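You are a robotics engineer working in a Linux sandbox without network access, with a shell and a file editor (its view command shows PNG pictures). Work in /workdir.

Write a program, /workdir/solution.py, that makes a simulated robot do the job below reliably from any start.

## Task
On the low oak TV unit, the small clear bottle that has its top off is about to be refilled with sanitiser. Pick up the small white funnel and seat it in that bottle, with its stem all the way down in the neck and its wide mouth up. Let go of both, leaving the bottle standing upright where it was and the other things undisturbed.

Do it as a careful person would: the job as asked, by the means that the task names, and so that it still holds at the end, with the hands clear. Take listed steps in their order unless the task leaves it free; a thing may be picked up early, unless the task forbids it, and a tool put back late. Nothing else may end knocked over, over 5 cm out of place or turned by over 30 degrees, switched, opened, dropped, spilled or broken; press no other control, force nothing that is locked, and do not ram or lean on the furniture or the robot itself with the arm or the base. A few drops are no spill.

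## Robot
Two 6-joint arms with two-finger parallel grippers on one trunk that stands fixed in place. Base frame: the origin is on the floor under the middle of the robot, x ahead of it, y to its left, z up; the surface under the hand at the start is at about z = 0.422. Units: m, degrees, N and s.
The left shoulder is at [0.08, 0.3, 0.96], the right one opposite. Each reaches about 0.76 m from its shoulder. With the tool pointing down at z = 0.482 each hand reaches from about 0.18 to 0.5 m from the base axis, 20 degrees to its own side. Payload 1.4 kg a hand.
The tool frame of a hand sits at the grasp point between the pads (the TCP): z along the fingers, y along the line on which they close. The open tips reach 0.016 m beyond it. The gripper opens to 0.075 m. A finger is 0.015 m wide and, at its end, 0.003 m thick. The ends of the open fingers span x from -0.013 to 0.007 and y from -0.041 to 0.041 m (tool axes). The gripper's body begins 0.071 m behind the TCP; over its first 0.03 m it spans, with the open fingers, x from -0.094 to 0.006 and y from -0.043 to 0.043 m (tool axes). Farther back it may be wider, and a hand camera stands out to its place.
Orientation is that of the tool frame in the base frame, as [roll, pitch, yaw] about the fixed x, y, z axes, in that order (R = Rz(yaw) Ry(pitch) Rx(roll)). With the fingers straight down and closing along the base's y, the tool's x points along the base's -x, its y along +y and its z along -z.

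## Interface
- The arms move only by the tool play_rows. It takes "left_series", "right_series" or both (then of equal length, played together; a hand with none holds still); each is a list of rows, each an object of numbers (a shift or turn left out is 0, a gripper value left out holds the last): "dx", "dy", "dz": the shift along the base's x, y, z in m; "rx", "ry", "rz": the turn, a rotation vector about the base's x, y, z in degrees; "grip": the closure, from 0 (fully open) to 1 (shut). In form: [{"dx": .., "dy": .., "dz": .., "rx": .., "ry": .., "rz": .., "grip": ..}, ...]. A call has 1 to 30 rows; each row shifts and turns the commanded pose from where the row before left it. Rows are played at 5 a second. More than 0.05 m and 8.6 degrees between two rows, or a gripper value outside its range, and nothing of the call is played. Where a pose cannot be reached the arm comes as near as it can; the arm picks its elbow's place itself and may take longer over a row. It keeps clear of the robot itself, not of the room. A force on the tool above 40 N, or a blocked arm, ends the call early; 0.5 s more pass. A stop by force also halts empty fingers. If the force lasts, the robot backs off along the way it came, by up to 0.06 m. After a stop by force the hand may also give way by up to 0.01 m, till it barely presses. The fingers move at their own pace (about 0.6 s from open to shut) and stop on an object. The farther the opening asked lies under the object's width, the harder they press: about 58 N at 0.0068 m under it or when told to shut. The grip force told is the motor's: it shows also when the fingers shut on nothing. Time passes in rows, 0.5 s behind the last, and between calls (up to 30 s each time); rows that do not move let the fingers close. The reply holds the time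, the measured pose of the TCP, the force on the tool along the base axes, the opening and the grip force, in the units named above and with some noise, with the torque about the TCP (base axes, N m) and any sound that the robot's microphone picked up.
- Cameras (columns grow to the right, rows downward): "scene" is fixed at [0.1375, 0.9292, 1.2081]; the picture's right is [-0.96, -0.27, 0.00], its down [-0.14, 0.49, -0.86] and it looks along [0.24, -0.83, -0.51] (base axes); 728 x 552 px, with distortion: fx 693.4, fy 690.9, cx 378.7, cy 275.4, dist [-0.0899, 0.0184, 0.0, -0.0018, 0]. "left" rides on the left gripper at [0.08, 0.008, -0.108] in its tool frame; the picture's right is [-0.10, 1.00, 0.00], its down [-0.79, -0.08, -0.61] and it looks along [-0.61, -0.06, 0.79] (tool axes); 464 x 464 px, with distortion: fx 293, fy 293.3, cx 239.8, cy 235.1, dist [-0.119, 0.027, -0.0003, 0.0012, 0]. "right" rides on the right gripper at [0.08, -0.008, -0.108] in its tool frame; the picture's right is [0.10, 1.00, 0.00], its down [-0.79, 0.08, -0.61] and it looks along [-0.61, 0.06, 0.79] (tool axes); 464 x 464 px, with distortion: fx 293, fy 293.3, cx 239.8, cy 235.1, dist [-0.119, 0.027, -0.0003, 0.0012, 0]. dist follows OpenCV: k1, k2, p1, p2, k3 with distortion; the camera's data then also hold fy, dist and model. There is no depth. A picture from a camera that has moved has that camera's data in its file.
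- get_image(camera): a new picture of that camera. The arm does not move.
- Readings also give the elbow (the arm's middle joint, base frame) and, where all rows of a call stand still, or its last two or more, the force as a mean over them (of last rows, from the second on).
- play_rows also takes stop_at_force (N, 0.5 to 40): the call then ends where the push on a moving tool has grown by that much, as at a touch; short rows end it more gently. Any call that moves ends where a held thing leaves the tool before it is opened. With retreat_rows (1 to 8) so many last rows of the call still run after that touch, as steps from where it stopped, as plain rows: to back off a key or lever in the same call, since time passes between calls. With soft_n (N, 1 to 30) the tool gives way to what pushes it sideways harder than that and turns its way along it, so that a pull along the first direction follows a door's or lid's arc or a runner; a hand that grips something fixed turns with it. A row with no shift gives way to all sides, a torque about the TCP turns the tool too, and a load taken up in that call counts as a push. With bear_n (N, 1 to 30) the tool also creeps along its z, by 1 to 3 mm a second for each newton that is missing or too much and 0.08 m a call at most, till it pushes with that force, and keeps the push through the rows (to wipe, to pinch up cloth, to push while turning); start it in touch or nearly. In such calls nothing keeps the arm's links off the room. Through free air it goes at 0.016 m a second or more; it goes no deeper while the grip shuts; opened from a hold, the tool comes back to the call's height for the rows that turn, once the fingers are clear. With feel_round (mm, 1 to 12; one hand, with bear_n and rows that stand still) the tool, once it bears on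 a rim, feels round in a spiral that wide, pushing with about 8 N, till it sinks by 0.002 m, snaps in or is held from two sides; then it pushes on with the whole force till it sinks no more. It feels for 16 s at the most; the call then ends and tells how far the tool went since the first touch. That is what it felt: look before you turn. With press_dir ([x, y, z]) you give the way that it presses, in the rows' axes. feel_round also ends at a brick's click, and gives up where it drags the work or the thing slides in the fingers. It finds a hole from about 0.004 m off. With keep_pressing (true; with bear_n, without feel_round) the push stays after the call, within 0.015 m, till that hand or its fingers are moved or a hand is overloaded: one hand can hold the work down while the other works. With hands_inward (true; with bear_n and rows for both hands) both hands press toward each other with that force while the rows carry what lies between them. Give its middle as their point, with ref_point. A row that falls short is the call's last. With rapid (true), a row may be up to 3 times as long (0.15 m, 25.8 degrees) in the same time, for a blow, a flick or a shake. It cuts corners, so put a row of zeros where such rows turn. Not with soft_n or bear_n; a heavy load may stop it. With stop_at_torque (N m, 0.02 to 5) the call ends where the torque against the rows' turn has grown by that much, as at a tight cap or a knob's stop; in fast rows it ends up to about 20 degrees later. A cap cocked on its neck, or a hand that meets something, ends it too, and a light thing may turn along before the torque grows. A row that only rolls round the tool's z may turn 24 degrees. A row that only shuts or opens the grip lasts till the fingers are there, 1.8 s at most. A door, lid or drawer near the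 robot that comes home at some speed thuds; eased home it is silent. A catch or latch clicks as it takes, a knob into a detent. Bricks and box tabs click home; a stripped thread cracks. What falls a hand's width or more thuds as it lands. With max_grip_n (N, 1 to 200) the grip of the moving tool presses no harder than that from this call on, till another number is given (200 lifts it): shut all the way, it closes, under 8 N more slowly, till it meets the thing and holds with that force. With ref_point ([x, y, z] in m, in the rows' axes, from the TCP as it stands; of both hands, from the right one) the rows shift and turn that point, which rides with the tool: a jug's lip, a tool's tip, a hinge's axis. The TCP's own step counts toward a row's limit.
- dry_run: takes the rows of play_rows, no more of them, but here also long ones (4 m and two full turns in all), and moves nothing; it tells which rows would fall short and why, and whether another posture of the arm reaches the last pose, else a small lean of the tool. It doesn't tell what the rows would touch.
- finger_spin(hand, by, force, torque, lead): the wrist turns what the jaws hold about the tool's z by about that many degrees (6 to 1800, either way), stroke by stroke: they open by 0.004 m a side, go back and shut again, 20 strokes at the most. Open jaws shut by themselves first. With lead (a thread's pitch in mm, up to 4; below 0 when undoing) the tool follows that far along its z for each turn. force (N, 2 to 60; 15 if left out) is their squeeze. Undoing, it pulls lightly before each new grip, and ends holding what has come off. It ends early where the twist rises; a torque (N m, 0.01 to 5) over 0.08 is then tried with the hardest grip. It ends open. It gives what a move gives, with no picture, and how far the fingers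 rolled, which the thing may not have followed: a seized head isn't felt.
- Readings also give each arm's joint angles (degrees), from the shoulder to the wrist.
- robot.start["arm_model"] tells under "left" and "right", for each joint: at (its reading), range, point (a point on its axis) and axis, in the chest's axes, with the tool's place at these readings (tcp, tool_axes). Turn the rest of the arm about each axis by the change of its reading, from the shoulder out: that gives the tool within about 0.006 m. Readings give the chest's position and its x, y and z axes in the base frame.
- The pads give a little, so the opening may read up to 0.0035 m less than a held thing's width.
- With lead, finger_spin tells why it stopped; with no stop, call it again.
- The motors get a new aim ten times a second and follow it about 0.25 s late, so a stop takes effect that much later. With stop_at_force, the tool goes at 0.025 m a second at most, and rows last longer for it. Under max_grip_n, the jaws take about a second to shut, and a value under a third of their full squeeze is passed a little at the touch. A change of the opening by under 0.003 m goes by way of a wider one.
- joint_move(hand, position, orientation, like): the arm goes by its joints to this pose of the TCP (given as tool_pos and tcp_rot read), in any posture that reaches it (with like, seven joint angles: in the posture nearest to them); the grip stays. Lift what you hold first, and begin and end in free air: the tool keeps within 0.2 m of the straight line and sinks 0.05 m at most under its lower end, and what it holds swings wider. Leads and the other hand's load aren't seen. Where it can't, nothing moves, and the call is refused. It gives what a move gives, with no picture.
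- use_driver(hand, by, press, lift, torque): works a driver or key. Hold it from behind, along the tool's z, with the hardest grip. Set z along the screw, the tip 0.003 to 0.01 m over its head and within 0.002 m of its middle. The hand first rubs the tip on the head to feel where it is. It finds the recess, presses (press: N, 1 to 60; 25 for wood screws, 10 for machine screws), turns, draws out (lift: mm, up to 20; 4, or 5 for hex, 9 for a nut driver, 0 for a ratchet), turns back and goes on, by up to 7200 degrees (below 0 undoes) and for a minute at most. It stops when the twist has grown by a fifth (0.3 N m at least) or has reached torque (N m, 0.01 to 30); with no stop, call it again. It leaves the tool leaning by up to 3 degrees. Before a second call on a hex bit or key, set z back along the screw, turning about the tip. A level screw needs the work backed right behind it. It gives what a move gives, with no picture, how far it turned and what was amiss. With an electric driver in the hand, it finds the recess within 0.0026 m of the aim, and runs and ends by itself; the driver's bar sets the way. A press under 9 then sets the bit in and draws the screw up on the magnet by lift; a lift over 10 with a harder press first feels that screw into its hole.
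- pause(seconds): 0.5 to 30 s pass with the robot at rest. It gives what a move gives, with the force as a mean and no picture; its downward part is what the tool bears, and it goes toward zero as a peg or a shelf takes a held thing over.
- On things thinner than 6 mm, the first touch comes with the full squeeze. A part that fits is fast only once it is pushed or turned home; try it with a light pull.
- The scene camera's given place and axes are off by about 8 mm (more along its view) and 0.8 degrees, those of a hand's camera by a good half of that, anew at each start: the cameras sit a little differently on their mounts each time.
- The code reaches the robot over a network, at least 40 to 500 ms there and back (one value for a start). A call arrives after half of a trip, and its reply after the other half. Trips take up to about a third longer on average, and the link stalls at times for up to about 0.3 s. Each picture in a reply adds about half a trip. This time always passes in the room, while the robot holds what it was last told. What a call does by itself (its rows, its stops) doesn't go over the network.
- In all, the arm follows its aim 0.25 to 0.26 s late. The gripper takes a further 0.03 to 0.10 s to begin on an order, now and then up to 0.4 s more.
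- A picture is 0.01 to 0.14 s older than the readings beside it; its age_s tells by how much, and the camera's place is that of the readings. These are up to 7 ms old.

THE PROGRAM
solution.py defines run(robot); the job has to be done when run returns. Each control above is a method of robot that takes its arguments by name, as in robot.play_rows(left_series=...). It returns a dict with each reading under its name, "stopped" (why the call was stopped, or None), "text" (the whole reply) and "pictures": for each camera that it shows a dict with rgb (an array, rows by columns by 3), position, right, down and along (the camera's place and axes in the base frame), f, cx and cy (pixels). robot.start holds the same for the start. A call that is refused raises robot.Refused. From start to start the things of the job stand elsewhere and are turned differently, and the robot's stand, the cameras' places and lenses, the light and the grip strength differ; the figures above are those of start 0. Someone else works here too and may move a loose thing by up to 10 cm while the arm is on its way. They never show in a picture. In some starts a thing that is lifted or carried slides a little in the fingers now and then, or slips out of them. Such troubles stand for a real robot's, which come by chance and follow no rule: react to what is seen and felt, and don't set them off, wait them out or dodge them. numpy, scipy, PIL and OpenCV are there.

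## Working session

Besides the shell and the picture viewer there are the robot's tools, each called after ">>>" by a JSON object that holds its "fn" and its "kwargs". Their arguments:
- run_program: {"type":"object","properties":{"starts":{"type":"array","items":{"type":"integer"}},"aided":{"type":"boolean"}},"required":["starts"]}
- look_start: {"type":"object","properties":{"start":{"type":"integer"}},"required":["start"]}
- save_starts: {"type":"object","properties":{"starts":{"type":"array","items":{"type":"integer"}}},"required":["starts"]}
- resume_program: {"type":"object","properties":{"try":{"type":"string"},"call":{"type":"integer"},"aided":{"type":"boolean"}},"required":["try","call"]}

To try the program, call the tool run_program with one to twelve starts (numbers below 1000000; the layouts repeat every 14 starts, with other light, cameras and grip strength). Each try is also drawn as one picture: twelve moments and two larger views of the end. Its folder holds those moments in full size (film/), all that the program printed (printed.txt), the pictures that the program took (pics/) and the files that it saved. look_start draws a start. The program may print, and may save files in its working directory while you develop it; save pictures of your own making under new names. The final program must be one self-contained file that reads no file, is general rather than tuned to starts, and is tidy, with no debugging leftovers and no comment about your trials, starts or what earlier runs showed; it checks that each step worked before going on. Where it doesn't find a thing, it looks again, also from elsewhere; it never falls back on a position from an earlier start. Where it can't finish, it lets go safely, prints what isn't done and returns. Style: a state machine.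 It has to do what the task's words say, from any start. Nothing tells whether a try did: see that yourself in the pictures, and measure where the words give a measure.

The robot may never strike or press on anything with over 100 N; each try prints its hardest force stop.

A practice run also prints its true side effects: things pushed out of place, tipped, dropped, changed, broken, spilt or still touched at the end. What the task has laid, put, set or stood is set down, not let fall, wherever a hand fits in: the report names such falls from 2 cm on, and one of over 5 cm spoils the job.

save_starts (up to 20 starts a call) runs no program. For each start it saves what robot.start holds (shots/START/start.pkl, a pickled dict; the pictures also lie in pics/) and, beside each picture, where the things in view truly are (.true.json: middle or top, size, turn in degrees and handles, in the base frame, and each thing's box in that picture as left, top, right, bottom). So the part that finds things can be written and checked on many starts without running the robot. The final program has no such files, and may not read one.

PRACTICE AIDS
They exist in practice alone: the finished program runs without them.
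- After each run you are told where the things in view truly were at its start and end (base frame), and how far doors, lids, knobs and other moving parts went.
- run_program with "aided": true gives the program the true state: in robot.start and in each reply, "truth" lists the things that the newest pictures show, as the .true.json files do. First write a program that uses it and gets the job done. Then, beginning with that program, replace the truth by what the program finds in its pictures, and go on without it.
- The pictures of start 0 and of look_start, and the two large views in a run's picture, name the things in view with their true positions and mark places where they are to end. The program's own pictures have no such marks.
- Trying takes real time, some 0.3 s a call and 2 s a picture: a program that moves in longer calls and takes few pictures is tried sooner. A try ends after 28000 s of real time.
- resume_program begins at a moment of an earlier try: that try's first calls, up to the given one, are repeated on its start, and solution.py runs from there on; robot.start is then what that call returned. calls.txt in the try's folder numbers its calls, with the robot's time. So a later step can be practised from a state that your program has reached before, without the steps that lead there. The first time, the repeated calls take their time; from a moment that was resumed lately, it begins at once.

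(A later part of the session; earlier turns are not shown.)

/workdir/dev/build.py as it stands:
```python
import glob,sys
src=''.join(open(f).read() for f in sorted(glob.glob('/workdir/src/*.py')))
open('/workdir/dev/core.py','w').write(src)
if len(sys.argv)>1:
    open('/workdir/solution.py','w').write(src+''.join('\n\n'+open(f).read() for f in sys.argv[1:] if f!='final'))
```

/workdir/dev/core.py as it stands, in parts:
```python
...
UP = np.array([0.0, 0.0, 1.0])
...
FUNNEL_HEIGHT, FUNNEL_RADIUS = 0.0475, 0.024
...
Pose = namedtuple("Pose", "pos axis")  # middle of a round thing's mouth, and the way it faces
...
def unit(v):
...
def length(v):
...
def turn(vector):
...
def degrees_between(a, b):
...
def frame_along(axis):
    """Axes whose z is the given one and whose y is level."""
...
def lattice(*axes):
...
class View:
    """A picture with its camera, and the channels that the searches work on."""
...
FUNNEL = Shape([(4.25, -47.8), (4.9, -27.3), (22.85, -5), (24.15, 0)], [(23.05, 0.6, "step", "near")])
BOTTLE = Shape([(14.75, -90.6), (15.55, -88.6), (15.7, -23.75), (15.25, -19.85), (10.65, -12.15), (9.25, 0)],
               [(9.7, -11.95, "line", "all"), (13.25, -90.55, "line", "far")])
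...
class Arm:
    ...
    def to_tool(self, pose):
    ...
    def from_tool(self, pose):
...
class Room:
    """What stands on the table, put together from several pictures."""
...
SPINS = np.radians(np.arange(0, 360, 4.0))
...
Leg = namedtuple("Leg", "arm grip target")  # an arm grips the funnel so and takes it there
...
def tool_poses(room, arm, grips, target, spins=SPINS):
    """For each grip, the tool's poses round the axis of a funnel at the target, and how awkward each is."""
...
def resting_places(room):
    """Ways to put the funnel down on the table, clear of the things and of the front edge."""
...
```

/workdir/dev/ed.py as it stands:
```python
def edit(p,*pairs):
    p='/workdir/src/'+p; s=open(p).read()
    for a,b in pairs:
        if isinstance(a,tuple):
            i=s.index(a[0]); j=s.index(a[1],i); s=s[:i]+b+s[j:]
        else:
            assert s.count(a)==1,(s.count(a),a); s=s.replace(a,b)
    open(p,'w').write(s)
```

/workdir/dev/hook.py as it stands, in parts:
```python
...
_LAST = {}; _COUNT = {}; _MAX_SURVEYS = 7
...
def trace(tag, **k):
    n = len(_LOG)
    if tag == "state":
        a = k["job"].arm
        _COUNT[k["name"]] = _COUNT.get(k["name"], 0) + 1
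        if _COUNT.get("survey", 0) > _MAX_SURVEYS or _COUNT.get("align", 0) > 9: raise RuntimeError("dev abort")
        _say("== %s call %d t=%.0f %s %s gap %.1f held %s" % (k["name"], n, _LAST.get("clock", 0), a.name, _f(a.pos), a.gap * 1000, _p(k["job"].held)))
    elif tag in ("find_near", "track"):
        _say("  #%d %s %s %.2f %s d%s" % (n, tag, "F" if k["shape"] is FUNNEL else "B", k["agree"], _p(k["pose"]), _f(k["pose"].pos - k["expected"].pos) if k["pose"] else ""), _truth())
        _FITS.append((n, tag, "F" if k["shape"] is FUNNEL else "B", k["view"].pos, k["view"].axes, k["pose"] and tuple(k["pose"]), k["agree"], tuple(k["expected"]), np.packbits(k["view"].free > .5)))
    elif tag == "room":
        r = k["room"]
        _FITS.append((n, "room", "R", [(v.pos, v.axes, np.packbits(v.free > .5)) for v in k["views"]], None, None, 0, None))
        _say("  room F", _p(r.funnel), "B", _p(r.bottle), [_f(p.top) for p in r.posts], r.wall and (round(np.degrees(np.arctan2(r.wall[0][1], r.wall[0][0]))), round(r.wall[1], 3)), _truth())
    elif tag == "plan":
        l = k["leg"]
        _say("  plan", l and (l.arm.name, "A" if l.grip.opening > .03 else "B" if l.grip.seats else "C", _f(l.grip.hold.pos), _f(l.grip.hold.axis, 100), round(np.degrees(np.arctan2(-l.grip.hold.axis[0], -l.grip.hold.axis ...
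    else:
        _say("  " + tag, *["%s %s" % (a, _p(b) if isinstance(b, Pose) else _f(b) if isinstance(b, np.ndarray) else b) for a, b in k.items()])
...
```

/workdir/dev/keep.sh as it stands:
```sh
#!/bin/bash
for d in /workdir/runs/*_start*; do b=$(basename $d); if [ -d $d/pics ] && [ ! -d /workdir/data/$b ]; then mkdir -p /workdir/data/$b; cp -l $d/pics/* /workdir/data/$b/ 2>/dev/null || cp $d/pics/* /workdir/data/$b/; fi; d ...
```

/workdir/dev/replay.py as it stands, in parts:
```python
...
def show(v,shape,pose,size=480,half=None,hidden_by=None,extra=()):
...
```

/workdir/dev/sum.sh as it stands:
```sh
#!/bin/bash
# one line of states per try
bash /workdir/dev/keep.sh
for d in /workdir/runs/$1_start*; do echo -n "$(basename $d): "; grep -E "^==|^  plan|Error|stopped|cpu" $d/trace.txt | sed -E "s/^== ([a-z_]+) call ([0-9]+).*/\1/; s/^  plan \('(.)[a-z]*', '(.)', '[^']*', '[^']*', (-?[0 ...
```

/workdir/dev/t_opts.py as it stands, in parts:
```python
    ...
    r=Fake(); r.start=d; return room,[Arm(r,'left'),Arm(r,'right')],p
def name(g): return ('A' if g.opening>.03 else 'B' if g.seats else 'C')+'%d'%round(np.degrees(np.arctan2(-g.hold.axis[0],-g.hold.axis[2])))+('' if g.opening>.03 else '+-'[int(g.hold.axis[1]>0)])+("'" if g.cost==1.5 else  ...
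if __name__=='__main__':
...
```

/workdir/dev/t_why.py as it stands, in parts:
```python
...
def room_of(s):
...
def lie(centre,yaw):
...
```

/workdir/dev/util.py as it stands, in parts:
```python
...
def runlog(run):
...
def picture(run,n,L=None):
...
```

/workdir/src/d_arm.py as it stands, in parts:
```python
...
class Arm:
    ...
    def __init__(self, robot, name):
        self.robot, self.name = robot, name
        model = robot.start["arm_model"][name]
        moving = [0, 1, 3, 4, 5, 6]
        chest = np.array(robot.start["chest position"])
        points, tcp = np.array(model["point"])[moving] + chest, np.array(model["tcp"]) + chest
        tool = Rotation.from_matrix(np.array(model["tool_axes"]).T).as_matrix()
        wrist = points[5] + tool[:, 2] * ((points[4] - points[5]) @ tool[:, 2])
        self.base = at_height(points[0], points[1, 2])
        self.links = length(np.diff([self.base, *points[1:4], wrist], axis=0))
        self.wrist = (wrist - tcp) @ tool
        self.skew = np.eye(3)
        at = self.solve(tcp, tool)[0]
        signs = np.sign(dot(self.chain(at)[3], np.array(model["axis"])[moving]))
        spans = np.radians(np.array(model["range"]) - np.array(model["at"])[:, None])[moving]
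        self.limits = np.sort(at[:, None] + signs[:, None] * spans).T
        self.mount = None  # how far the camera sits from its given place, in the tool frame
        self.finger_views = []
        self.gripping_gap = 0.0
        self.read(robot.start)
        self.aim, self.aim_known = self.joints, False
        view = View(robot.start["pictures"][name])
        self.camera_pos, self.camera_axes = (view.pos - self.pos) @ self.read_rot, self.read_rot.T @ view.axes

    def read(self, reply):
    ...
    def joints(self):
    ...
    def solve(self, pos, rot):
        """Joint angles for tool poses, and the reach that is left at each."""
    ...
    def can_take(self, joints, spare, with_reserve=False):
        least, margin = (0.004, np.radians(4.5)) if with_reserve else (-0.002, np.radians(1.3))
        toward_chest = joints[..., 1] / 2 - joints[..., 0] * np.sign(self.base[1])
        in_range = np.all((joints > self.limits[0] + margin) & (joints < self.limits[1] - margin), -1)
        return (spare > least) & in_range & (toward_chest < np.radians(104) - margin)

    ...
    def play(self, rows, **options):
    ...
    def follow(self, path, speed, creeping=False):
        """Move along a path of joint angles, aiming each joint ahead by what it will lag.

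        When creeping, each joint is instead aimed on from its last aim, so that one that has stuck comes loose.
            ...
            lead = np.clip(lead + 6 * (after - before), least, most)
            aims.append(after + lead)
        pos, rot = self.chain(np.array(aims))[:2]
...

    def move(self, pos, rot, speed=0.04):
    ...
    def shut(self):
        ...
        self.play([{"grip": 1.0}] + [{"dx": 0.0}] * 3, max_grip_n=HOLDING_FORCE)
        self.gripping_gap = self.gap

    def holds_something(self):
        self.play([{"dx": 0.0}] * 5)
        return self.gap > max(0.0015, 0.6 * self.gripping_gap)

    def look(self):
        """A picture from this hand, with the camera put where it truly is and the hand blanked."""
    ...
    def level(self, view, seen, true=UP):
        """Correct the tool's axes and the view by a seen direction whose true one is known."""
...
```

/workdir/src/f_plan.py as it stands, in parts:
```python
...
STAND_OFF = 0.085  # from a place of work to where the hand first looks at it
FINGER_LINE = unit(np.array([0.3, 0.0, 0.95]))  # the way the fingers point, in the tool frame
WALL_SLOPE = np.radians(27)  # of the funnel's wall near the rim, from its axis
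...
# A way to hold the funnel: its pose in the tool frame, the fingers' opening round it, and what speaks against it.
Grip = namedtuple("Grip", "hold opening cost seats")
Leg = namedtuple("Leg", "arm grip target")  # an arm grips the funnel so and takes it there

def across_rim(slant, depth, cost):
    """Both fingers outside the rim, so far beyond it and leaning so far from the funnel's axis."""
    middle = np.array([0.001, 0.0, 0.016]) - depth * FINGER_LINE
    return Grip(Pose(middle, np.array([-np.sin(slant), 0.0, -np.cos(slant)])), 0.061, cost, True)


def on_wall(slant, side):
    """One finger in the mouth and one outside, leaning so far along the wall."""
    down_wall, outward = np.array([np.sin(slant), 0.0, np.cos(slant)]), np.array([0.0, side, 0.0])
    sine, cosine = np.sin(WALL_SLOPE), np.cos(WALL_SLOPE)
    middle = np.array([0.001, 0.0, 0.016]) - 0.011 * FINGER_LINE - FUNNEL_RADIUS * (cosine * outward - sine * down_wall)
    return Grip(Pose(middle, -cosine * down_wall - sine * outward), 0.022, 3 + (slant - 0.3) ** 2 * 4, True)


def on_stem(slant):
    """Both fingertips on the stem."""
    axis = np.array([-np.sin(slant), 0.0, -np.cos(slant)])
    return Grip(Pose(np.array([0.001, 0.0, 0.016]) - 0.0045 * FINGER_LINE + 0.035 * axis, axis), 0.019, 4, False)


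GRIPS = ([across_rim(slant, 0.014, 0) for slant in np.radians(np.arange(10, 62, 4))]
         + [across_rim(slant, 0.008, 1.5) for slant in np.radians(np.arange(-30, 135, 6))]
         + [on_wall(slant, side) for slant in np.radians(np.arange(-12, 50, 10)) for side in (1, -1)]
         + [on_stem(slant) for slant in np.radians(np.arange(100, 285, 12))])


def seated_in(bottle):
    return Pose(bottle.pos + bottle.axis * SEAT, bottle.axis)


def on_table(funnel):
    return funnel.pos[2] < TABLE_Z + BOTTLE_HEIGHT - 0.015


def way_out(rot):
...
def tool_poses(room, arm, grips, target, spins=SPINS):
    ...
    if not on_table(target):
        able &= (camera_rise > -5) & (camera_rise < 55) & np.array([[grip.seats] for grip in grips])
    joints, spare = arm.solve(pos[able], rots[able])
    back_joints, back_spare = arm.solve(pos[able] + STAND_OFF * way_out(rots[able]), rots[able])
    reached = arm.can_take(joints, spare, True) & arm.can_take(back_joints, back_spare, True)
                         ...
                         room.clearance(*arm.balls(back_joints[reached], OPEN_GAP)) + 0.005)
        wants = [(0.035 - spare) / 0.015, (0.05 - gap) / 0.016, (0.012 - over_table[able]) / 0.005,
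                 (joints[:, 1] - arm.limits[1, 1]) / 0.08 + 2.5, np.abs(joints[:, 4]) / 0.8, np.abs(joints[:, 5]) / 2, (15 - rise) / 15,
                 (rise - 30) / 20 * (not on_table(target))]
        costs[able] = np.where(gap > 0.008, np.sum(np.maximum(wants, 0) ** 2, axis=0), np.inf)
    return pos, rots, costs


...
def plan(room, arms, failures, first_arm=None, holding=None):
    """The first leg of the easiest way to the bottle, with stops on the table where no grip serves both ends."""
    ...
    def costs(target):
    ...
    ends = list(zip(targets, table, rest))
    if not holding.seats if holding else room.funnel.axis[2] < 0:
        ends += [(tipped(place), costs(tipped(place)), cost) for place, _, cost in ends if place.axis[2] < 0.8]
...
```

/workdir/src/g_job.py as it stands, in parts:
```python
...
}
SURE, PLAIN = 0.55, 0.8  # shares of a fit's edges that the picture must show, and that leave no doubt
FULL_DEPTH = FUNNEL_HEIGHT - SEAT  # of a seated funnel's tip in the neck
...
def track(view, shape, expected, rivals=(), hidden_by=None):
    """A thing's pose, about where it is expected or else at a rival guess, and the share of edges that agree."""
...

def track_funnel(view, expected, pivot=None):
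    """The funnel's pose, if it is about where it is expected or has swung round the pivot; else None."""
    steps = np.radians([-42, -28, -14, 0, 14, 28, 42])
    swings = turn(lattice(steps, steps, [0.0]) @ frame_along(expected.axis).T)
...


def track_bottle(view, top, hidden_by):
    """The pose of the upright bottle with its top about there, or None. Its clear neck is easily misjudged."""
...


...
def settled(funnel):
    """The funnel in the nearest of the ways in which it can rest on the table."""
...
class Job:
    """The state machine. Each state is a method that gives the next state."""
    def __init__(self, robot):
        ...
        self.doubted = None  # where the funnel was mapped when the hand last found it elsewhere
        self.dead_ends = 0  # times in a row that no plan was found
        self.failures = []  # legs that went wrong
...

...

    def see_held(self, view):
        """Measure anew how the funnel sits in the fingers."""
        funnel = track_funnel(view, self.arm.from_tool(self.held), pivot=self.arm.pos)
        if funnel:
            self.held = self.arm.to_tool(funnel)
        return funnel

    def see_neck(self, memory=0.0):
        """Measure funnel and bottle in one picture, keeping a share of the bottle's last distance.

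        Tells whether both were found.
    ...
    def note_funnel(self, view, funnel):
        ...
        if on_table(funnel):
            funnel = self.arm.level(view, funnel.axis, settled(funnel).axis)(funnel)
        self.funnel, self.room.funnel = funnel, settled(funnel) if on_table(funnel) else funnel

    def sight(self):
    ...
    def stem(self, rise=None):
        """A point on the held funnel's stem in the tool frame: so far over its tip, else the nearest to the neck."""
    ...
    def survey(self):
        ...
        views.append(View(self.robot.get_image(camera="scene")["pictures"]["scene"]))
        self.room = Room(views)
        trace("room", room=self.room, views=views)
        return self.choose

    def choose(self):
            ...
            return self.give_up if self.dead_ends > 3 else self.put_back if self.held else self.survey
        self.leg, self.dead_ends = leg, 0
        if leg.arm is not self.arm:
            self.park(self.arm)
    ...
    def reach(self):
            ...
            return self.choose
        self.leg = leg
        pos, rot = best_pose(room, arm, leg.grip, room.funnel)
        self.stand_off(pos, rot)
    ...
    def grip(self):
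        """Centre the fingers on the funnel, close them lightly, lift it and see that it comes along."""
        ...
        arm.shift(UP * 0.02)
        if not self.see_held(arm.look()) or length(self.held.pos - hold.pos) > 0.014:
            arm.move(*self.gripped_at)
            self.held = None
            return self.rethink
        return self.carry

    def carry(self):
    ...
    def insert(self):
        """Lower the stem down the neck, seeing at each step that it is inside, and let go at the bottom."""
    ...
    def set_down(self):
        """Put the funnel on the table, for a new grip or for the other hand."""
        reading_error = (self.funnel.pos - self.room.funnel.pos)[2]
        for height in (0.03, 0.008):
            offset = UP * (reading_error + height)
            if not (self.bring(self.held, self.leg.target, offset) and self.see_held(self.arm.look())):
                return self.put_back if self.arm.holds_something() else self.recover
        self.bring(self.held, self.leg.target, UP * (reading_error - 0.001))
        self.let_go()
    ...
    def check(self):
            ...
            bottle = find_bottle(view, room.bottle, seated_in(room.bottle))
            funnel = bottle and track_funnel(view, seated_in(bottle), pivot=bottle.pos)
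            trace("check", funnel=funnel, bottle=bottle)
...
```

```bash
cd /workdir; cat > /tmp/e3.py <<'E'
import sys; sys.path.insert(0,'/workdir/dev')
from ed import edit
edit('f_plan.py',
 ('FINGER_LINE = unit(','FINGERTIP = np.array([0.001, 0.0, 0.016])  # midway between the two, in the tool frame\nFINGER_LINE = unit('),
 ('"hold opening cost seats"','"hold opening cost"'),
 (("def across_rim(","def seated_in("),
'''def across_rim(slant, depth, cost):
    """Both fingers outside the rim, so far beyond it and leaning so far from the funnel's axis."""
    return Grip(Pose(FINGERTIP - depth * FINGER_LINE, np.array([-np.sin(slant), 0.0, -np.cos(slant)])), 0.061, cost)


def on_wall(slant, side, askew=0.0):
    """One finger in the mouth and one outside, leaning so far along the wall and so far across it."""
    down_wall, outward = np.array([np.sin(slant), 0.0, np.cos(slant)]), np.array([0.0, side, 0.0])
    sine, cosine = np.sin(WALL_SLOPE + askew), np.cos(WALL_SLOPE + askew)
    wedge = 0.009 * np.tan(askew)
    rim = FINGERTIP - (0.011 - wedge / 10) * FINGER_LINE - outward * wedge / 2
    hold = Pose(rim - FUNNEL_RADIUS * (cosine * outward - sine * down_wall), -cosine * down_wall - sine * outward)
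    return Grip(hold, 0.022 + wedge, 3 + 4 * (slant - 0.3) ** 2 + 8 * askew)


def on_stem(slant):
    """Both fingertips on the stem."""
    axis = np.array([-np.sin(slant), 0.0, -np.cos(slant)])
    return Grip(Pose(FINGERTIP - 0.0045 * FINGER_LINE + 0.035 * axis, axis), 0.019, 4)


GRIPS = ([across_rim(slant, 0.014, 0) for slant in np.radians(np.arange(10, 62, 4))]
         + [across_rim(slant, 0.008, 1.5) for slant in np.radians(np.arange(-30, 135, 6))]
         + [on_wall(slant, side) for slant in np.radians(np.arange(-12, 50, 10)) for side in (1, -1)]
         + [on_wall(slant, side, askew) for slant, side, askew in lattice([0.1, 0.5], [1, -1], [0.35, 0.6, 0.85, 1.1])]
         + [on_stem(slant) for slant in np.radians(np.arange(100, 285, 12))])


def can_seat(hold):
    """Whether a hold leaves the stem free and is firm enough to steer it."""
    return (hold.pos - FINGERTIP) @ hold.axis < 0.022 and abs(hold.axis[1]) < 0.68


'''),
 ("np.array([[grip.seats] for grip in grips])","np.array([[can_seat(grip.hold)] for grip in grips])"),
 ("    joints, spare = arm.solve(pos[able], rots[able])\n","    joints, spare = arm.solve(pos[able] + UP * arm.table_error * on_table(target), rots[able])\n"),
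 (("        wants = [","        costs[able] ="),
'''        shoulder_left = np.degrees(arm.limits[1, 1] - joints[:, 1])
        wants = [(0.035 - spare) / 0.015, (0.05 - gap) / 0.016, (0.012 - over_table[able]) / 0.005,
                 (11 - shoulder_left) / 4.5, 4.5 - shoulder_left, np.abs(joints[:, 4]) / 0.8, np.abs(joints[:, 5]) / 2,
                 (15 - rise) / 15, (rise - 30) / 20 * (not on_table(target))]
'''),
 ("if not holding.seats if holding else room.funnel.axis[2] < 0:","if not can_seat(holding.hold) if holding else room.funnel.axis[2] < 0:"))
edit('d_arm.py',
 ("        self.gripping_gap = 0.0\n","        self.table_error = 0.0  # how much too high its readings put the table\n"),
 ("        self.gripping_gap = self.gap\n",""),
 ("""        self.play([{"dx": 0.0}] * 5)
        return self.gap > max(0.0015, 0.6 * self.gripping_gap)
""","""        self.play([{"grip": 1.0}] + [{"dx": 0.0}] * 5)
        return self.gap > 0.0015
"""),
 ("""        least, margin = (0.004, np.radians(4.5)) if with_reserve else (-0.002, np.radians(1.3))
""","""        least, margins = (0.004, np.radians([4.5, 2.3, 4.5, 4.5, 4.5, 4.5])) if with_reserve else (-0.002, np.full(6, 0.02))
"""),
 ("np.all((joints > self.limits[0] + margin) & (joints < self.limits[1] - margin), -1)","np.all((joints > self.limits[0] + margins) & (joints < self.limits[1] - margins), -1)"),
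 ("np.radians(104) - margin)","np.radians(104) - margins[0])"),
 ("aims.append(after + lead)","aims.append(np.clip(after + lead, self.limits[0] + 0.003, self.limits[1] - 0.003))"))
edit('g_job.py',
 ("""            funnel = self.arm.level(view, funnel.axis, settled(funnel).axis)(funnel)
""","""            funnel = self.arm.level(view, funnel.axis, settled(funnel).axis)(funnel)
            self.arm.table_error = (funnel.pos - settled(funnel).pos)[2]
"""),
 ("""        self.room = Room(views)
""","""        self.room = Room(views)
        for arm in arms:  # after a dead end, hope for more reach till a closer look tells
            arm.table_error = 0.008 * self.dead_ends - 0.005
"""),
 ("        self.leg, self.dead_ends = leg, 0\n","        self.leg = leg\n"),
 ("        self.dead_ends = 0  # times in a row that no plan was found","        self.dead_ends = 0  # times that no plan was found since the funnel was last lifted"),
 ("""        if not self.see_held(arm.look()) or length(self.held.pos - hold.pos) > 0.014:
            arm.move(*self.gripped_at)
            self.held = None
            return self.rethink
        return self.carry
""","""        if not (arm.holds_something() and self.see_held(arm.look())):
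            arm.move(*self.gripped_at)
            self.held = None
            return self.rethink
        self.dead_ends = 0
        return self.carry if degrees_between(self.held.axis, hold.axis) < 12 else self.choose
"""),
 ("""        reading_error = (self.funnel.pos - self.room.funnel.pos)[2]
        for height in (0.03, 0.008):
            offset = UP * (reading_error + height)
""","""        for height in (0.03, 0.008):
            offset = UP * (self.arm.table_error + height)
"""),
 ("UP * (reading_error - 0.001)","UP * (self.arm.table_error - 0.001)"),
 ("np.radians([-42, -28, -14, 0, 14, 28, 42])","np.radians(np.arange(-56, 57, 14))"))
s=open('/workdir/dev/hook.py').read()
s=s.replace('''"A" if l.grip.opening > .03 else "B" if l.grip.seats else "C"''','''"A" if l.grip.opening > .06 else "C" if l.grip.opening < .02 else "B" if l.grip.opening < .023 else "DEFG"[np.searchsorted([.027, .03, .035], l.grip.opening)]''')
open('/workdir/dev/hook.py','w').write(s)
s=open('/workdir/dev/t_opts.py').read()
s=s.replace("('A' if g.opening>.03 else 'B' if g.seats else 'C')","('A' if g.opening>.06 else 'C' if g.opening<.02 else 'B' if g.opening<.023 else 'DEFG'[np.searchsorted([.027,.03,.035],g.opening)])")
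open('/workdir/dev/t_opts.py','w').write(s)
E
python3 /tmp/e3.py && python3 dev/build.py dev/hook.py; cd dev; cat > t_tmp.py <<'E'
from t_why import *
import time
info={}; core.trace=lambda t,**k:info.update(k)
print(sorted({round(g.opening,4) for g in GRIPS}),[name(g) for g in GRIPS if can_seat(g.hold)][-16:],[name(g) for g in GRIPS if not can_seat(g.hold)])
for s,c,yaw in((10,[.536,-.022],82),(9,[.634,.186],-91),(0,[.514,.043],165),(2,[.6,.139],-153)):
    room,arms=room_of(s); room.funnel=lie(c,yaw)
    for e in(-.006,.003):
        for a in arms: a.table_error=e
        t=time.time(); info.clear(); leg=plan(room,arms,[]); print(s,e,leg and (leg.arm.name,name(leg.grip),(leg.target.pos*1000).round(),(leg.target.axis*100).round()),info,round(time.time()-t))
E
python3 t_tmp.py
```

```text
[0.019, np.float64(0.022), np.float64(0.0253), np.float64(0.0282), np.float64(0.0322), np.float64(0.0397), 0.061] ["A126'", "A132'", 'B-12+', 'B-12-', 'B-2+', 'B-2-', 'B8+', 'B8-', 'B18+', 'B18-', 'B28+', 'B28-', 'B38+', 'B38-', 'B48+', 'B48-'] ['D6+', 'E6+', 'F6', 'G-174', 'D6-', 'E6-', 'F6', 'G-174', 'D29+', 'E29+', 'F29', 'G-151', 'D29-', 'E29-', 'F29', 'G-151', 'C100+', 'C112+', 'C124+', 'C136+', 'C148+', 'C160+', 'C172+', 'C-176+', 'C-164+', 'C-152+', 'C-140+', 'C-128+', 'C-116+', 'C-104+', 'C-92+', 'C-80+']
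10 -0.006 ('left', 'D6-', array([479.,  -3., 470.]), array([  0.,   0., 100.])) {'total': np.float64(22.9), 'rest': np.float64(14.1)} 5
10 0.003 ('left', 'B48-', array([ 452., -163.,  538.]), array([  0.,   0., 100.])) {'total': np.float64(16.3), 'rest': np.float64(0.0)} 0
9 -0.006 ('left', 'F6', array([372., -21., 444.]), array([-92.,   0.,  38.])) {'total': np.float64(35.5), 'rest': np.float64(15.2)} 4
9 0.003 ('left', 'F29', array([397.,   4., 444.]), array([-92.,   0.,  38.])) {'total': np.float64(28.3), 'rest': np.float64(13.5)} 4
0 -0.006 ('left', 'B18+', array([486., -17., 538.]), array([  0.,   0., 100.])) {'total': np.float64(3.8), 'rest': np.float64(0.0)} 0
0 0.003 ('left', 'B18+', array([486., -17., 538.]), array([  0.,   0., 100.])) {'total': np.float64(3.7), 'rest': np.float64(0.0)} 0
2 -0.006 ('left', 'B38+', array([454.,  43., 470.]), array([  0.,   0., 100.])) {'total': np.float64(20.8), 'rest': np.float64(15.0)} 7
2 0.003 ('left', 'B38+', array([454.,  43., 470.]), array([  0.,   0., 100.])) {'total': np.float64(19.4), 'rest': np.float64(15.0)} 7
```

>>> {"fn": "run_program", "kwargs": {"starts": [24,37], "aided": true}}

```text
start 24: the program ran to its end; ended at 484 s after 181 calls; force stops 0; side effects: none; picture: runs/022_start24/film.png
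truly, at the start (base frame, m): small funnel middle [0.545, 0.07, 0.445], turned 173.0 degrees; small white-topped spray bottle middle [0.452, -0.163, 0.467], turned 140.0 degrees; large black pump head middle [0.409, -0.229, 0.654], slid to -0.0 (shut 0.0, open 0.014); large black pump top middle [0.405, -0.234, 0.531], turned 165.0 degrees; large black-topped pump bottle middle [0.405, -0.234, 0.52], turned 165.0 degrees; small pink pump middle [0.565, -0.075, 0.533], slid to -0.0 (shut 0.0, open 0.006); pink pump top middle [0.561, -0.072, 0.474], turned -41.0 degrees; small pink-topped lotion bottle middle [0.561, -0.072, 0.467], turned -41.0 degrees; pink spray button middle [0.623, -0.014, 0.533], slid to -0.0 (shut 0.0, open 0.005); clear spray cover middle [0.623, -0.014, 0.529], turned -35.0 degrees; pink spray top middle [0.623, -0.014, 0.475], turned -35.0 degrees; small pink-topped spray bottle middle [0.623, -0.014, 0.467], turned -35.0 degrees
truly, at the end (base frame, m): small funnel middle [0.452, -0.163, 0.515], turned -156.0 degrees; small white-topped spray bottle middle [0.452, -0.163, 0.467], turned 140.0 degrees; large black pump head middle [0.409, -0.229, 0.654], slid to -0.0 (shut 0.0, open 0.014); large black pump top middle [0.405, -0.234, 0.531], turned 165.0 degrees; large black-topped pump bottle middle [0.405, -0.234, 0.52], turned 165.0 degrees
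truly, parts that move: large black pump head slides from 0 (shut) to 14 (open) mm: -0 at the start, -0 to -0 on the way, -0 at the end; small pink pump slides from 0 (shut) to 6 (open) mm: -0 at the start, -0 to -0 on the way, -0 at the end; pink spray button slides from 0 (shut) to 5 (open) mm: -0 at the start, -0 to -0 on the way, -0 at the end; white spray button slides from 0 (shut) to 5 (open) mm: -0 at the start, -0 to -0 on the way, -0 at the end
Done: the funnel is seated in the bottle.

start 37: the program ran to its end; ended at 185 s after 83 calls; force stops 0; side effects: none; picture: runs/022_start37/film.png
truly, at the start (base frame, m): small funnel middle [0.56, 0.16, 0.445], turned -67.0 degrees; small white-topped spray bottle middle [0.477, 0.087, 0.467], turned 123.0 degrees; large black pump head middle [0.444, -0.123, 0.654], slid to -0.0 (shut 0.0, open 0.014); large black pump top middle [0.441, -0.128, 0.531], turned 165.0 degrees; large black-topped pump bottle middle [0.441, -0.128, 0.52], turned 165.0 degrees; small pink pump middle [0.6, 0.031, 0.533], slid to -0.0 (shut 0.0, open 0.006); pink pump top middle [0.596, 0.034, 0.474], turned -41.0 degrees; small pink-topped lotion bottle middle [0.596, 0.034, 0.467], turned -41.0 degrees; pink spray button middle [0.658, 0.092, 0.533], slid to -0.0 (shut 0.0, open 0.005); clear spray cover middle [0.658, 0.092, 0.529], turned -35.0 degrees; pink spray top middle [0.658, 0.092, 0.475], turned -35.0 degrees
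truly, at the end (base frame, m): small funnel middle [0.477, 0.087, 0.515], turned -43.0 degrees; small white-topped spray bottle middle [0.477, 0.087, 0.467], turned 123.0 degrees; large black pump head middle [0.444, -0.123, 0.654], slid to -0.0 (shut 0.0, open 0.014); large black pump top middle [0.441, -0.128, 0.531], turned 165.0 degrees; large black-topped pump bottle middle [0.441, -0.128, 0.52], turned 165.0 degrees
truly, parts that move: large black pump head slides from 0 (shut) to 14 (open) mm: -0 at the start, -0 to -0 on the way, -0 at the end; small pink pump slides from 0 (shut) to 6 (open) mm: -0 at the start, -0 to -0 on the way, -0 at the end; pink spray button slides from 0 (shut) to 5 (open) mm: -0 at the start, -0 to -0 on the way, -0 at the end; white spray button slides from 0 (shut) to 5 (open) mm: -0 at the start, -0 to -0 on the way, -0 at the end
Done: the funnel is seated in the bottle.
```

```bash
cd /workdir; bash dev/sum.sh 022; grep -vE "follow|  neck|  enter" runs/022_start24/trace.txt | cut -c1-170 | sed -n 12,100p | grep -vE "track B|room F" | awk '/== align/{exit} {print}'; echo; grep -vE "follow|  neck|  enter" runs/022_start37/trace.txt | cut -c1-170 | awk '/== recover/{p=1} /== align/{exit} p{print}'
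```

```text
022_start24: survey choose (lB38>538) approach reach (lB38>538) recover survey choose (rA108>444) approach reach (rA108>444) grip carry put_back survey choose (rA108>444) approach reach (rA108>444) grip carry set_down survey choose (lB48>538) approach reach (lB38>538) grip carry align enter insert check finish cpu 195 t=478
022_start37: survey choose (lA42>538) approach reach (lA42>538) grip carry align enter withdraw align enter insert check finish cpu 50 t=172
  #21 track F 0.17 [554.8 55.8 470.0][3.1 0.7] d[10.1 -9.6 4.7]  TF[493, -15, 435] t67 TB[452, -163] t0
== recover call 21 t=69 left [523.4 102.0 512.8] gap 21.9 held None
== survey call 25 t=78 left [494.4 123.8 584.7] gap 74.4 held None
== choose call 36 t=98 left [311.2 329.5 799.7] gap 74.4 held None
  cost total 25.9 rest 16.0
  plan ('right', 'A', '[-1.4 0.0 8.4]', '[-95.1 0.0 30.9]', 108, '[467.2 12.2 444.2]<yaw 60 tilt 67>')
== approach call 37 t=129 right [281.9 -299.2 800.9] gap 75.2 held None
  #39 find_near F 1.00 [516.0 -19.4 448.1]<yaw -29 tilt 64> d[12.9 2.2 4.0]  TF[493, -15, 435] t67 TB[452, -163] t0
== reach call 39 t=135 right [463.2 -16.0 527.2] gap 75.2 held None
  cost total 26.4 rest 16.4
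  plan ('right', 'A', '[-1.4 0.0 8.4]', '[-95.1 0.0 30.9]', 108, '[476.3 16.6 444.2]<yaw 60 tilt 67>')
  #43 track F 0.92 [512.8 -16.6 446.5]<yaw -30 tilt 67> d[0.6 0.7 0.8]  TF[493, -15, 435] t67 TB[452, -163] t0
  #45 track F 0.88 [511.6 -17.5 445.3]<yaw -30 tilt 68> d[-1.2 -0.9 -1.1]  TF[493, -15, 435] t67 TB[452, -163] t0
  #47 track F 0.94 [510.2 -17.0 446.1]<yaw -29 tilt 68> d[-1.5 0.6 0.7]  TF[493, -15, 435] t67 TB[452, -163] t0
  #49 track F 0.86 [509.5 -17.0 446.0]<yaw -29 tilt 67> d[-0.8 0.0 -0.2]  TF[493, -15, 435] t67 TB[452, -163] t0
== grip call 49 t=156 right [501.3 -16.4 450.4] gap 61.0 held None
  grip miss [-1.1 1.5 0.5]
  #56 track F 0.89 [509.4 -16.6 445.7]<yaw -30 tilt 67> d[-0.1 0.3 -0.3]  TF[493, -15, 435] t67 TB[452, -163] t0
  grip miss [-0.2 -0.1 -0.8]
  shut gap 0.0451
  #63 track F 0.97 [505.7 -19.8 463.7]<yaw -28 tilt 68> d[0.4 -0.4 1.4]  TF[489, -20, 452] t67 TB[452, -163] t0
== carry call 63 t=175 right [499.2 -17.8 467.0] gap 45.1 held [-2.9 0.0 6.9]<yaw 179 tilt 72>
  #66 track F 0.51 [459.4 -9.3 523.3]<yaw 63 tilt 63> d[2.2 0.2 0.4]  TF[451, -34, 513] t66 TB[452, -163] t0
== put_back call 67 t=192 right [454.7 -14.4 526.0] gap 44.3 held [-2.9 0.0 6.9]<yaw 179 tilt 72>
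== survey call 74 t=215 right [468.6 -15.1 521.9] gap 75.2 held None
== choose call 85 t=237 right [281.0 -300.6 800.5] gap 75.2 held None
  cost total 27.6 rest 16.4
  plan ('right', 'A', '[-1.4 0.0 8.4]', '[-95.1 0.0 30.9]', 108, '[477.2 5.7 444.2]<yaw 60 tilt 67>')
== approach call 85 t=237 right [281.0 -300.6 800.5] gap 75.2 held None
  #87 find_near F 0.97 [513.5 -20.3 447.9]<yaw -25 tilt 64> d[1.6 8.9 3.7]  TF[490, -19, 435] t67 TB[452, -163] t0
== reach call 87 t=273 right [471.7 -23.3 527.9] gap 75.2 held None
  cost total 25.4 rest 16.1
  plan ('right', 'A', '[-1.4 0.0 8.4]', '[-95.1 0.0 30.9]', 108, '[474.0 16.7 444.2]<yaw 60 tilt 67>')
  #91 track F 0.96 [509.0 -17.5 446.0]<yaw -25 tilt 68> d[0.3 0.6 0.3]  TF[490, -19, 435] t67 TB[452, -163] t0
  #93 track F 0.90 [509.3 -20.0 445.3]<yaw -25 tilt 67> d[-0.7 -2.1 -1.2]  TF[490, -19, 435] t67 TB[452, -163] t0
  #95 track F 0.94 [507.8 -19.9 445.9]<yaw -25 tilt 67> d[-1.6 0.1 0.6]  TF[490, -19, 435] t67 TB[452, -163] t0
  #97 track F 0.88 [507.0 -19.6 445.7]<yaw -25 tilt 67> d[-0.7 0.3 -0.2]  TF[490, -19, 435] t67 TB[452, -163] t0
== grip call 97 t=294 right [498.2 -20.1 449.6] gap 60.9 held None
  grip miss [-1.7 2.4 0.5]
  #100 track F 0.88 [507.2 -19.2 445.6]<yaw -25 tilt 67> d[0.1 0.4 -0.0]  TF[490, -19, 435] t67 TB[452, -163] t0
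  grip miss [-0.7 0.7 -0.3]
  shut gap 0.0467
  #107 track F 0.97 [502.7 -22.9 464.1]<yaw -19 tilt 64> d[0.3 -1.2 2.1]  TF[485, -26, 452] t63 TB[452, -163] t0
== carry call 107 t=308 right [495.4 -21.0 466.5] gap 46.7 held [-4.1 0.2 6.8]<yaw 174 tilt 75>
  #110 track F 0.75 [454.6 -8.2 522.7]<yaw 60 tilt 67> d[-0.2 -0.2 0.0]  TF[447, -31, 514] t66 TB[452, -163] t0
== set_down call 110 t=316 right [450.6 -14.1 525.5] gap 46.7 held [-4.0 0.2 6.6]<yaw 175 tilt 76>
  #112 track F 0.82 [472.1 14.4 474.4]<yaw 60 tilt 68> d[0.1 0.1 -0.1]  TF[466, -12, 465] t66 TB[452, -163] t0
  #114 track F 0.88 [472.0 15.7 452.3]<yaw 60 tilt 67> d[0.2 0.2 0.0]  TF[465, -12, 443] t66 TB[452, -163] t0
== survey call 119 t=340 right [450.5 -12.5 522.3] gap 75.0 held None
== choose call 130 t=362 right [281.3 -300.2 800.3] gap 75.0 held None
  cost total 6.9 rest 0.0
  plan ('left', 'B', '[5.8 -21.4 12.8]', '[-66.2 -45.4 -59.6]', 48, '[453.3 -161.4 538.5][0.0 0.0]')
== approach call 131 t=393 left [311.9 328.7 800.2] gap 74.4 held None
  #133 find_near F 0.89 [476.2 -2.3 442.3]<yaw 62 tilt 65> d[-0.8 -11.1 -1.8]  TF[467, -11, 435] t67 TB[452, -163] t0
== reach call 133 t=400 left [449.5 37.4 532.5] gap 74.4 held None
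  cost total 6.2 rest 0.0
  plan ('left', 'B', '[4.4 -21.4 14.1]', '[-54.9 -45.4 -70.2]', 38, '[450.3 -176.5 538.5][0.0 0.0]')
  #137 track F 0.98 [475.4 -6.3 445.2]<yaw 62 tilt 68> d[1.4 -0.1 1.6]  TF[467, -11, 435] t67 TB[452, -163] t0
  #139 track F 0.97 [474.4 -5.4 443.0]<yaw 62 tilt 67> d[-1.2 0.5 -2.1]  TF[467, -11, 435] t67 TB[452, -163] t0
  #141 track F 0.92 [475.1 -2.4 442.6]<yaw 63 tilt 67> d[0.9 3.4 -0.5]  TF[467, -11, 435] t67 TB[452, -163] t0
  #143 track F 0.97 [473.6 -3.6 442.1]<yaw 62 tilt 68> d[-1.5 -1.2 -0.5]  TF[467, -11, 435] t67 TB[452, -163] t0
== grip call 143 t=417 left [451.9 10.6 448.3] gap 22.4 held None
  grip miss [3.2 0.3 0.3]
  #145 track F 0.94 [474.0 -3.5 442.0]<yaw 62 tilt 67> d[0.4 0.1 -0.1]  TF[467, -11, 435] t67 TB[452, -163] t0
  grip miss [0.8 -0.4 -0.1]
  shut gap 0.0043
  #152 track F 0.95 [470.6 -0.8 460.1]<yaw 67 tilt 69> d[-0.8 1.8 0.1]  TF[463, -11, 453] t68 TB[452, -163] t0
== carry call 152 t=429 left [449.2 9.6 467.4] gap 4.3 held [3.7 -20.9 12.9]<yaw -147 tilt 136>
  #155 track F 0.82 [430.3 -151.2 614.6][0.5 -1.0] d[0.6 -0.9 -0.1]  TF[427, -143, 593] t1 TB[452, -163] t0
  #155 find_near B 0.87 [450.9 -166.2 511.0][1.5 -2.4] d[0.7 10.3 -2.0]  TF[427, -143, 593] t1 TB[452, -163] t0
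```

```bash
cd /workdir/dev; cat > t_show.py <<'E'
from replay import *
run=sys.argv[1]; want=[int(x) for x in sys.argv[2:]]; L=runlog(run); ims=[]
for n in want:
    fs=[f for f in L['fits'] if f[0]==n and f[1] in('track','find_near')]
    p,T=picture(run,n,L); v=View(p)
    full=cv2.resize(np.asarray(p['rgb'],np.uint8)[...,::-1],(400,400)); row=[full]
    for sh in 'FB':
        g=[f for f in fs if f[2]==sh and f[5]]
        if not g: row.append(full*0); continue
        f=g[-1]; v.pos,v.axes=f[3],f[4]; v.free=np.unpackbits(f[8])[:v.free.size].reshape(v.free.shape).astype(np.float32)
        F=[h for h in fs if h[2]=='F' and h[5]]
        row.append(show(v,FUNNEL if sh=='F' else BOTTLE,Pose(*f[5]),400,hidden_by=Pose(*F[-1][5]) if sh=='B' and F else None))
    ims.append(np.hstack(row))
cv2.imwrite('/tmp/show.png',np.vstack(ims))
E
python3 t_show.py 022_start24 66 110
```

```text
(no output)
```

View /tmp/show.png

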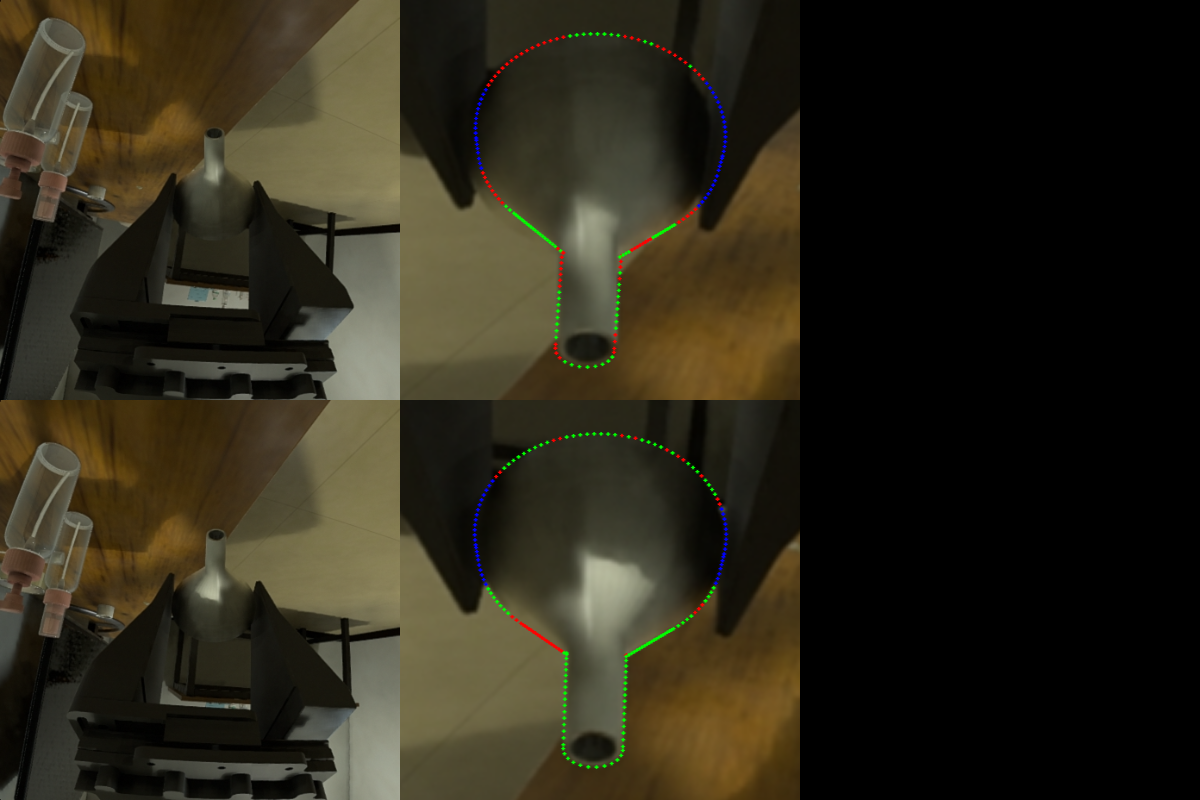

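```bash
cd /workdir; cat > /tmp/e4.py <<'E'
import sys; sys.path.insert(0,'/workdir/dev')
from ed import edit
edit('g_job.py',
 ("SURE, PLAIN = 0.55, 0.8  # shares of a fit's edges that the picture must show, and that leave no doubt",
  "FAINT, SURE, PLAIN = 0.35, 0.55, 0.8  # shares of a fitted outline that the picture shows"),
 (("def track_funnel(","def track_bottle("),
'''def swung(funnel, pivot):
    """Poses that the funnel may have swung to round a pivot."""
    steps = np.radians(np.arange(-56, 57, 14))
    swings = turn(lattice(steps, steps, [0.0]) @ frame_along(funnel.axis).T)
    return [Pose(pivot + swing @ (funnel.pos - pivot), swing @ funnel.axis) for swing in swings]


def track_funnel(view, expected, rivals=()):
    """The funnel's pose, if it is about where it is expected or at a rival guess; else None."""
    pose, agree = track(view, FUNNEL, expected, rivals)
    return pose if agree > SURE else None


'''),
 (("    def see_held(self, view):","    def see_neck("),
'''    def see_held(self, view):
        """Measure anew how the funnel sits in the fingers. A faint outline can only confirm the last measure."""
        expected = self.arm.from_tool(self.held)
        funnel, agree = track(view, FUNNEL, expected, swung(expected, self.arm.pos))
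        if agree > SURE:
            self.held = self.arm.to_tool(funnel)
            return funnel
        return expected if agree > FAINT and length(funnel.pos - expected.pos) < 0.004 else None

'''),
 ("track_funnel(view, seated_in(bottle), pivot=bottle.pos)","track_funnel(view, seated_in(bottle), swung(seated_in(bottle), bottle.pos))"))
E
python3 /tmp/e4.py; cat > dev/exp6.py <<'E'
_MAX_SURVEYS = 12
_plan = plan; _STAGE = [0]; _trace = trace; _rng = np.random.default_rng(1)
_ASK = [None, 0.0322, 0.0397, 0.0282, 0.0322, 0.0253]
def trace(tag, **k):
    if tag == "state" and k["name"] == "survey" and _LAST.get("shut"): _STAGE[0] += 1; _LAST["shut"] = False
    if tag == "shut": _LAST["shut"] = True
    _trace(tag, **k)
def plan(room, arms, failures, first_arm=None, holding=None):
    if _STAGE[0] >= len(_ASK): return None
    places = [p for p in resting_places(room) if p.axis[2] < .8]; places = [places[i] for i in _rng.permutation(len(places))[:40]]
    want = _ASK[_STAGE[0]]
    grips = [holding] if holding else [g for g in GRIPS if abs(g.opening - want) < 3e-4] if want and room.funnel.axis[2] < .8 else GRIPS
    best = (np.inf, None)
    for arm in [first_arm] if first_arm else arms:
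        start = 0 if holding else tool_poses(room, arm, grips, room.funnel)[2].min(1) + [g.cost for g in grips]
        for p in places:
            c = start + 0.5 * tool_poses(room, arm, grips, p, SPINS[::2])[2].min(1)
            if c.min() < best[0]: best = (c.min(), Leg(arm, grips[c.argmin()], p))
    return best[1] or _plan(room, arms, failures, first_arm, holding)
_choose = Job.choose
def choose(self): return _choose(self) if _STAGE[0] < len(_ASK) else None
Job.choose = choose
E
python3 dev/build.py dev/hook.py dev/exp6.py
```

```text
(no output)
```

>>> {"fn": "run_program", "kwargs": {"starts": [32,35], "aided": true}}

```text
start 32: the program ran to its end; ended at 686 s after 266 calls; force stops 0; side effects: none; picture: runs/023_start32/film.png
truly, at the start (base frame, m): small funnel middle [0.589, 0.19, 0.445], turned -132.0 degrees; small white-topped spray bottle middle [0.453, -0.035, 0.467], turned -133.0 degrees; large black pump head middle [0.409, -0.158, 0.654], slid to -0.0 (shut 0.0, open 0.014); large black pump top middle [0.405, -0.163, 0.531], turned 165.0 degrees; large black-topped pump bottle middle [0.405, -0.163, 0.52], turned 165.0 degrees; small pink pump middle [0.565, -0.005, 0.533], slid to -0.0 (shut 0.0, open 0.006); pink pump top middle [0.561, -0.001, 0.474], turned -41.0 degrees; pink spray button middle [0.623, 0.057, 0.533], slid to -0.0 (shut 0.0, open 0.005); clear spray cover middle [0.623, 0.057, 0.529], turned -35.0 degrees; small pink-topped lotion bottle middle [0.561, -0.001, 0.467], turned -41.0 degrees; pink spray top middle [0.623, 0.057, 0.475], turned -35.0 degrees; small pink-topped spray bottle middle [0.623, 0.057, 0.467], turned -35.0 degrees
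truly, at the end (base frame, m): small funnel middle [0.453, -0.035, 0.515], turned -5.0 degrees; small white-topped spray bottle middle [0.452, -0.035, 0.467], turned -133.0 degrees; large black pump head middle [0.409, -0.158, 0.654], slid to -0.0 (shut 0.0, open 0.014); large black pump top middle [0.405, -0.163, 0.531], turned 165.0 degrees; large black-topped pump bottle middle [0.405, -0.163, 0.52], turned 165.0 degrees
truly, parts that move: large black pump head slides from 0 (shut) to 14 (open) mm: -0 at the start, -0 to -0 on the way, -0 at the end; small pink pump slides from 0 (shut) to 6 (open) mm: -0 at the start, -0 to -0 on the way, -0 at the end; pink spray button slides from 0 (shut) to 5 (open) mm: -0 at the start, -0 to -0 on the way, -0 at the end; white spray button slides from 0 (shut) to 5 (open) mm: -0 at the start, -0 to -0 on the way, -0 at the end
Done: the funnel is seated in the bottle.

start 35: the program ran to its end; ended at 460 s after 186 calls; force stops 0; side effects: none; picture: runs/023_start35/film.png
truly, at the start (base frame, m): small funnel middle [0.602, 0.188, 0.445], turned -130.0 degrees; small white-topped spray bottle middle [0.499, 0.015, 0.467], turned -10.0 degrees; large black pump head middle [0.409, -0.158, 0.654], slid to -0.0 (shut 0.0, open 0.014); large black pump top middle [0.405, -0.163, 0.531], turned 165.0 degrees; large black-topped pump bottle middle [0.405, -0.163, 0.52], turned 165.0 degrees; small pink pump middle [0.565, -0.005, 0.533], slid to -0.0 (shut 0.0, open 0.006); pink pump top middle [0.561, -0.001, 0.474], turned -41.0 degrees; small pink-topped lotion bottle middle [0.561, -0.001, 0.467], turned -41.0 degrees; pink spray button middle [0.623, 0.057, 0.533], slid to -0.0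 (shut 0.0, open 0.005); clear spray cover middle [0.623, 0.057, 0.529], turned -35.0 degrees; pink spray top middle [0.623, 0.057, 0.475], turned -35.0 degrees; small pink-topped spray bottle middle [0.623, 0.057, 0.467], turned -35.0 degrees
truly, at the end (base frame, m): small funnel middle [0.499, 0.015, 0.515], turned -105.0 degrees; small white-topped spray bottle middle [0.498, 0.015, 0.467], turned -10.0 degrees; large black pump head middle [0.409, -0.158, 0.654], slid to -0.0 (shut 0.0, open 0.014); large black pump top middle [0.405, -0.163, 0.531], turned 165.0 degrees; large black-topped pump bottle middle [0.405, -0.163, 0.52], turned 165.0 degrees
truly, parts that move: large black pump head slides from 0 (shut) to 14 (open) mm: -0 at the start, -0 to -0 on the way, -0 at the end; small pink pump slides from 0 (shut) to 6 (open) mm: -0 at the start, -0 to -0 on the way, -0 at the end; pink spray button slides from 0 (shut) to 5 (open) mm: -0 at the start, -0 to -0 on the way, -0 at the end; white spray button slides from 0 (shut) to 5 (open) mm: -0 at the start, -0 to -0 on the way, -0 at the end
Done: the funnel is seated in the bottle.
```

```bash
cd /workdir; bash dev/sum.sh 023; for s in 32 35; do grep -vE "follow|  neck|  enter" runs/023_start$s/trace.txt | grep -E -A2 "shut" | cut -c1-170 | grep -v "^--"; done
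```

```text
023_start32: survey choose (lB18>444) approach reach (lB18>444) grip carry set_down survey choose (lF6>444) approach reach (lF6>444) grip rethink recover survey choose (rG-174>444) approach reach (rG-174>444) rethink recover survey choose (rG-174>444) approach reach (rG-174>444) grip   stopped why y", line 564, in play     raise Stopped(reply["stopped"] or "out of reach") <run_path>.Stopped: stopped in row 3 (right hand): the held thing left the tool; the commanded pose is now the measured one rethink recover survey choose (lE6>444) approach reach (lE6>444) grip choose (lE-14>444) carry set_down survey choose (lB18>538) approach reach (lB18>538) grip carry align enter insert check finish cpu 247 t=680
023_start35: survey choose (lB18>444) approach reach (lB28>444) recover survey choose (lB8>444) approach reach (lB8>444) grip carry set_down survey choose (lB18>538) approach reach (lB18>538) grip carry align enter withdraw enter insert check finish cpu 197 t=455
  shut gap 0.004
  #38 track F 0.98 [582.4 185.0 490.0][-2.7 1.0] d[-2.2 0.8 -0.3]  TF[586, 189, 463] t3 TB[453, -35] t0
== carry call 38 t=90 left [566.5 203.0 493.3] gap 4.0 held [1.3 -19.8 14.0]<yaw -118 tilt 152>
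  shut gap 0.0008
== rethink call 77 t=205 left [461.2 45.1 461.5] gap 0.8 held [-1.5 -11.3 29.8]<yaw -91 tilt 104>
== recover call 77 t=205 left [461.2 45.1 461.5] gap 0.8 held [-1.5 -11.3 29.8]<yaw -91 tilt 104>
  shut gap 0.0161
  stopped why y", line 564, in play
    raise Stopped(reply["stopped"] or "out of reach")
  shut gap 0.0026
  #181 track F 0.88 [443.4 46.9 476.6]<yaw 146 tilt 57> d[-4.1 9.5 7.5]  TF[465, 49, 457] t55 TB[453, -35] t0
== choose call 181 t=478 left [424.8 30.3 488.7] gap 2.6 held [-0.2 21.9 16.9]<yaw 42 tilt 162>
  shut gap 0.0045
  #224 track F 0.89 [551.7 117.3 470.3]<yaw 152 tilt 67> d[-1.7 -1.6 0.3]  TF[575, 117, 453] t66 TB[453, -35] t0
== carry call 224 t=595 left [553.5 108.6 493.9] gap 4.5 held [2.3 20.7 14.3]<yaw 117 tilt 151>
  shut gap 0.0044
  #63 track F 0.78 [540.1 102.6 459.8]<yaw 156 tilt 68> d[0.1 0.3 -0.5]  TF[557, 96, 454] t67 TB[499, 15] t0
== carry call 63 t=162 left [549.1 114.2 481.1] gap 4.3 held [-0.9 -20.5 15.8]<yaw -104 tilt 152>
  shut gap 0.0045
  #107 track F 0.77 [388.7 -47.2 462.2]<yaw 150 tilt 66> d[0.3 1.5 0.6]  TF[407, -51, 456] t66 TB[499, 15] t0
== carry call 107 t=288 left [399.3 -37.8 483.3] gap 4.5 held [1.0 -20.7 14.7]<yaw -123 tilt 150>
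```

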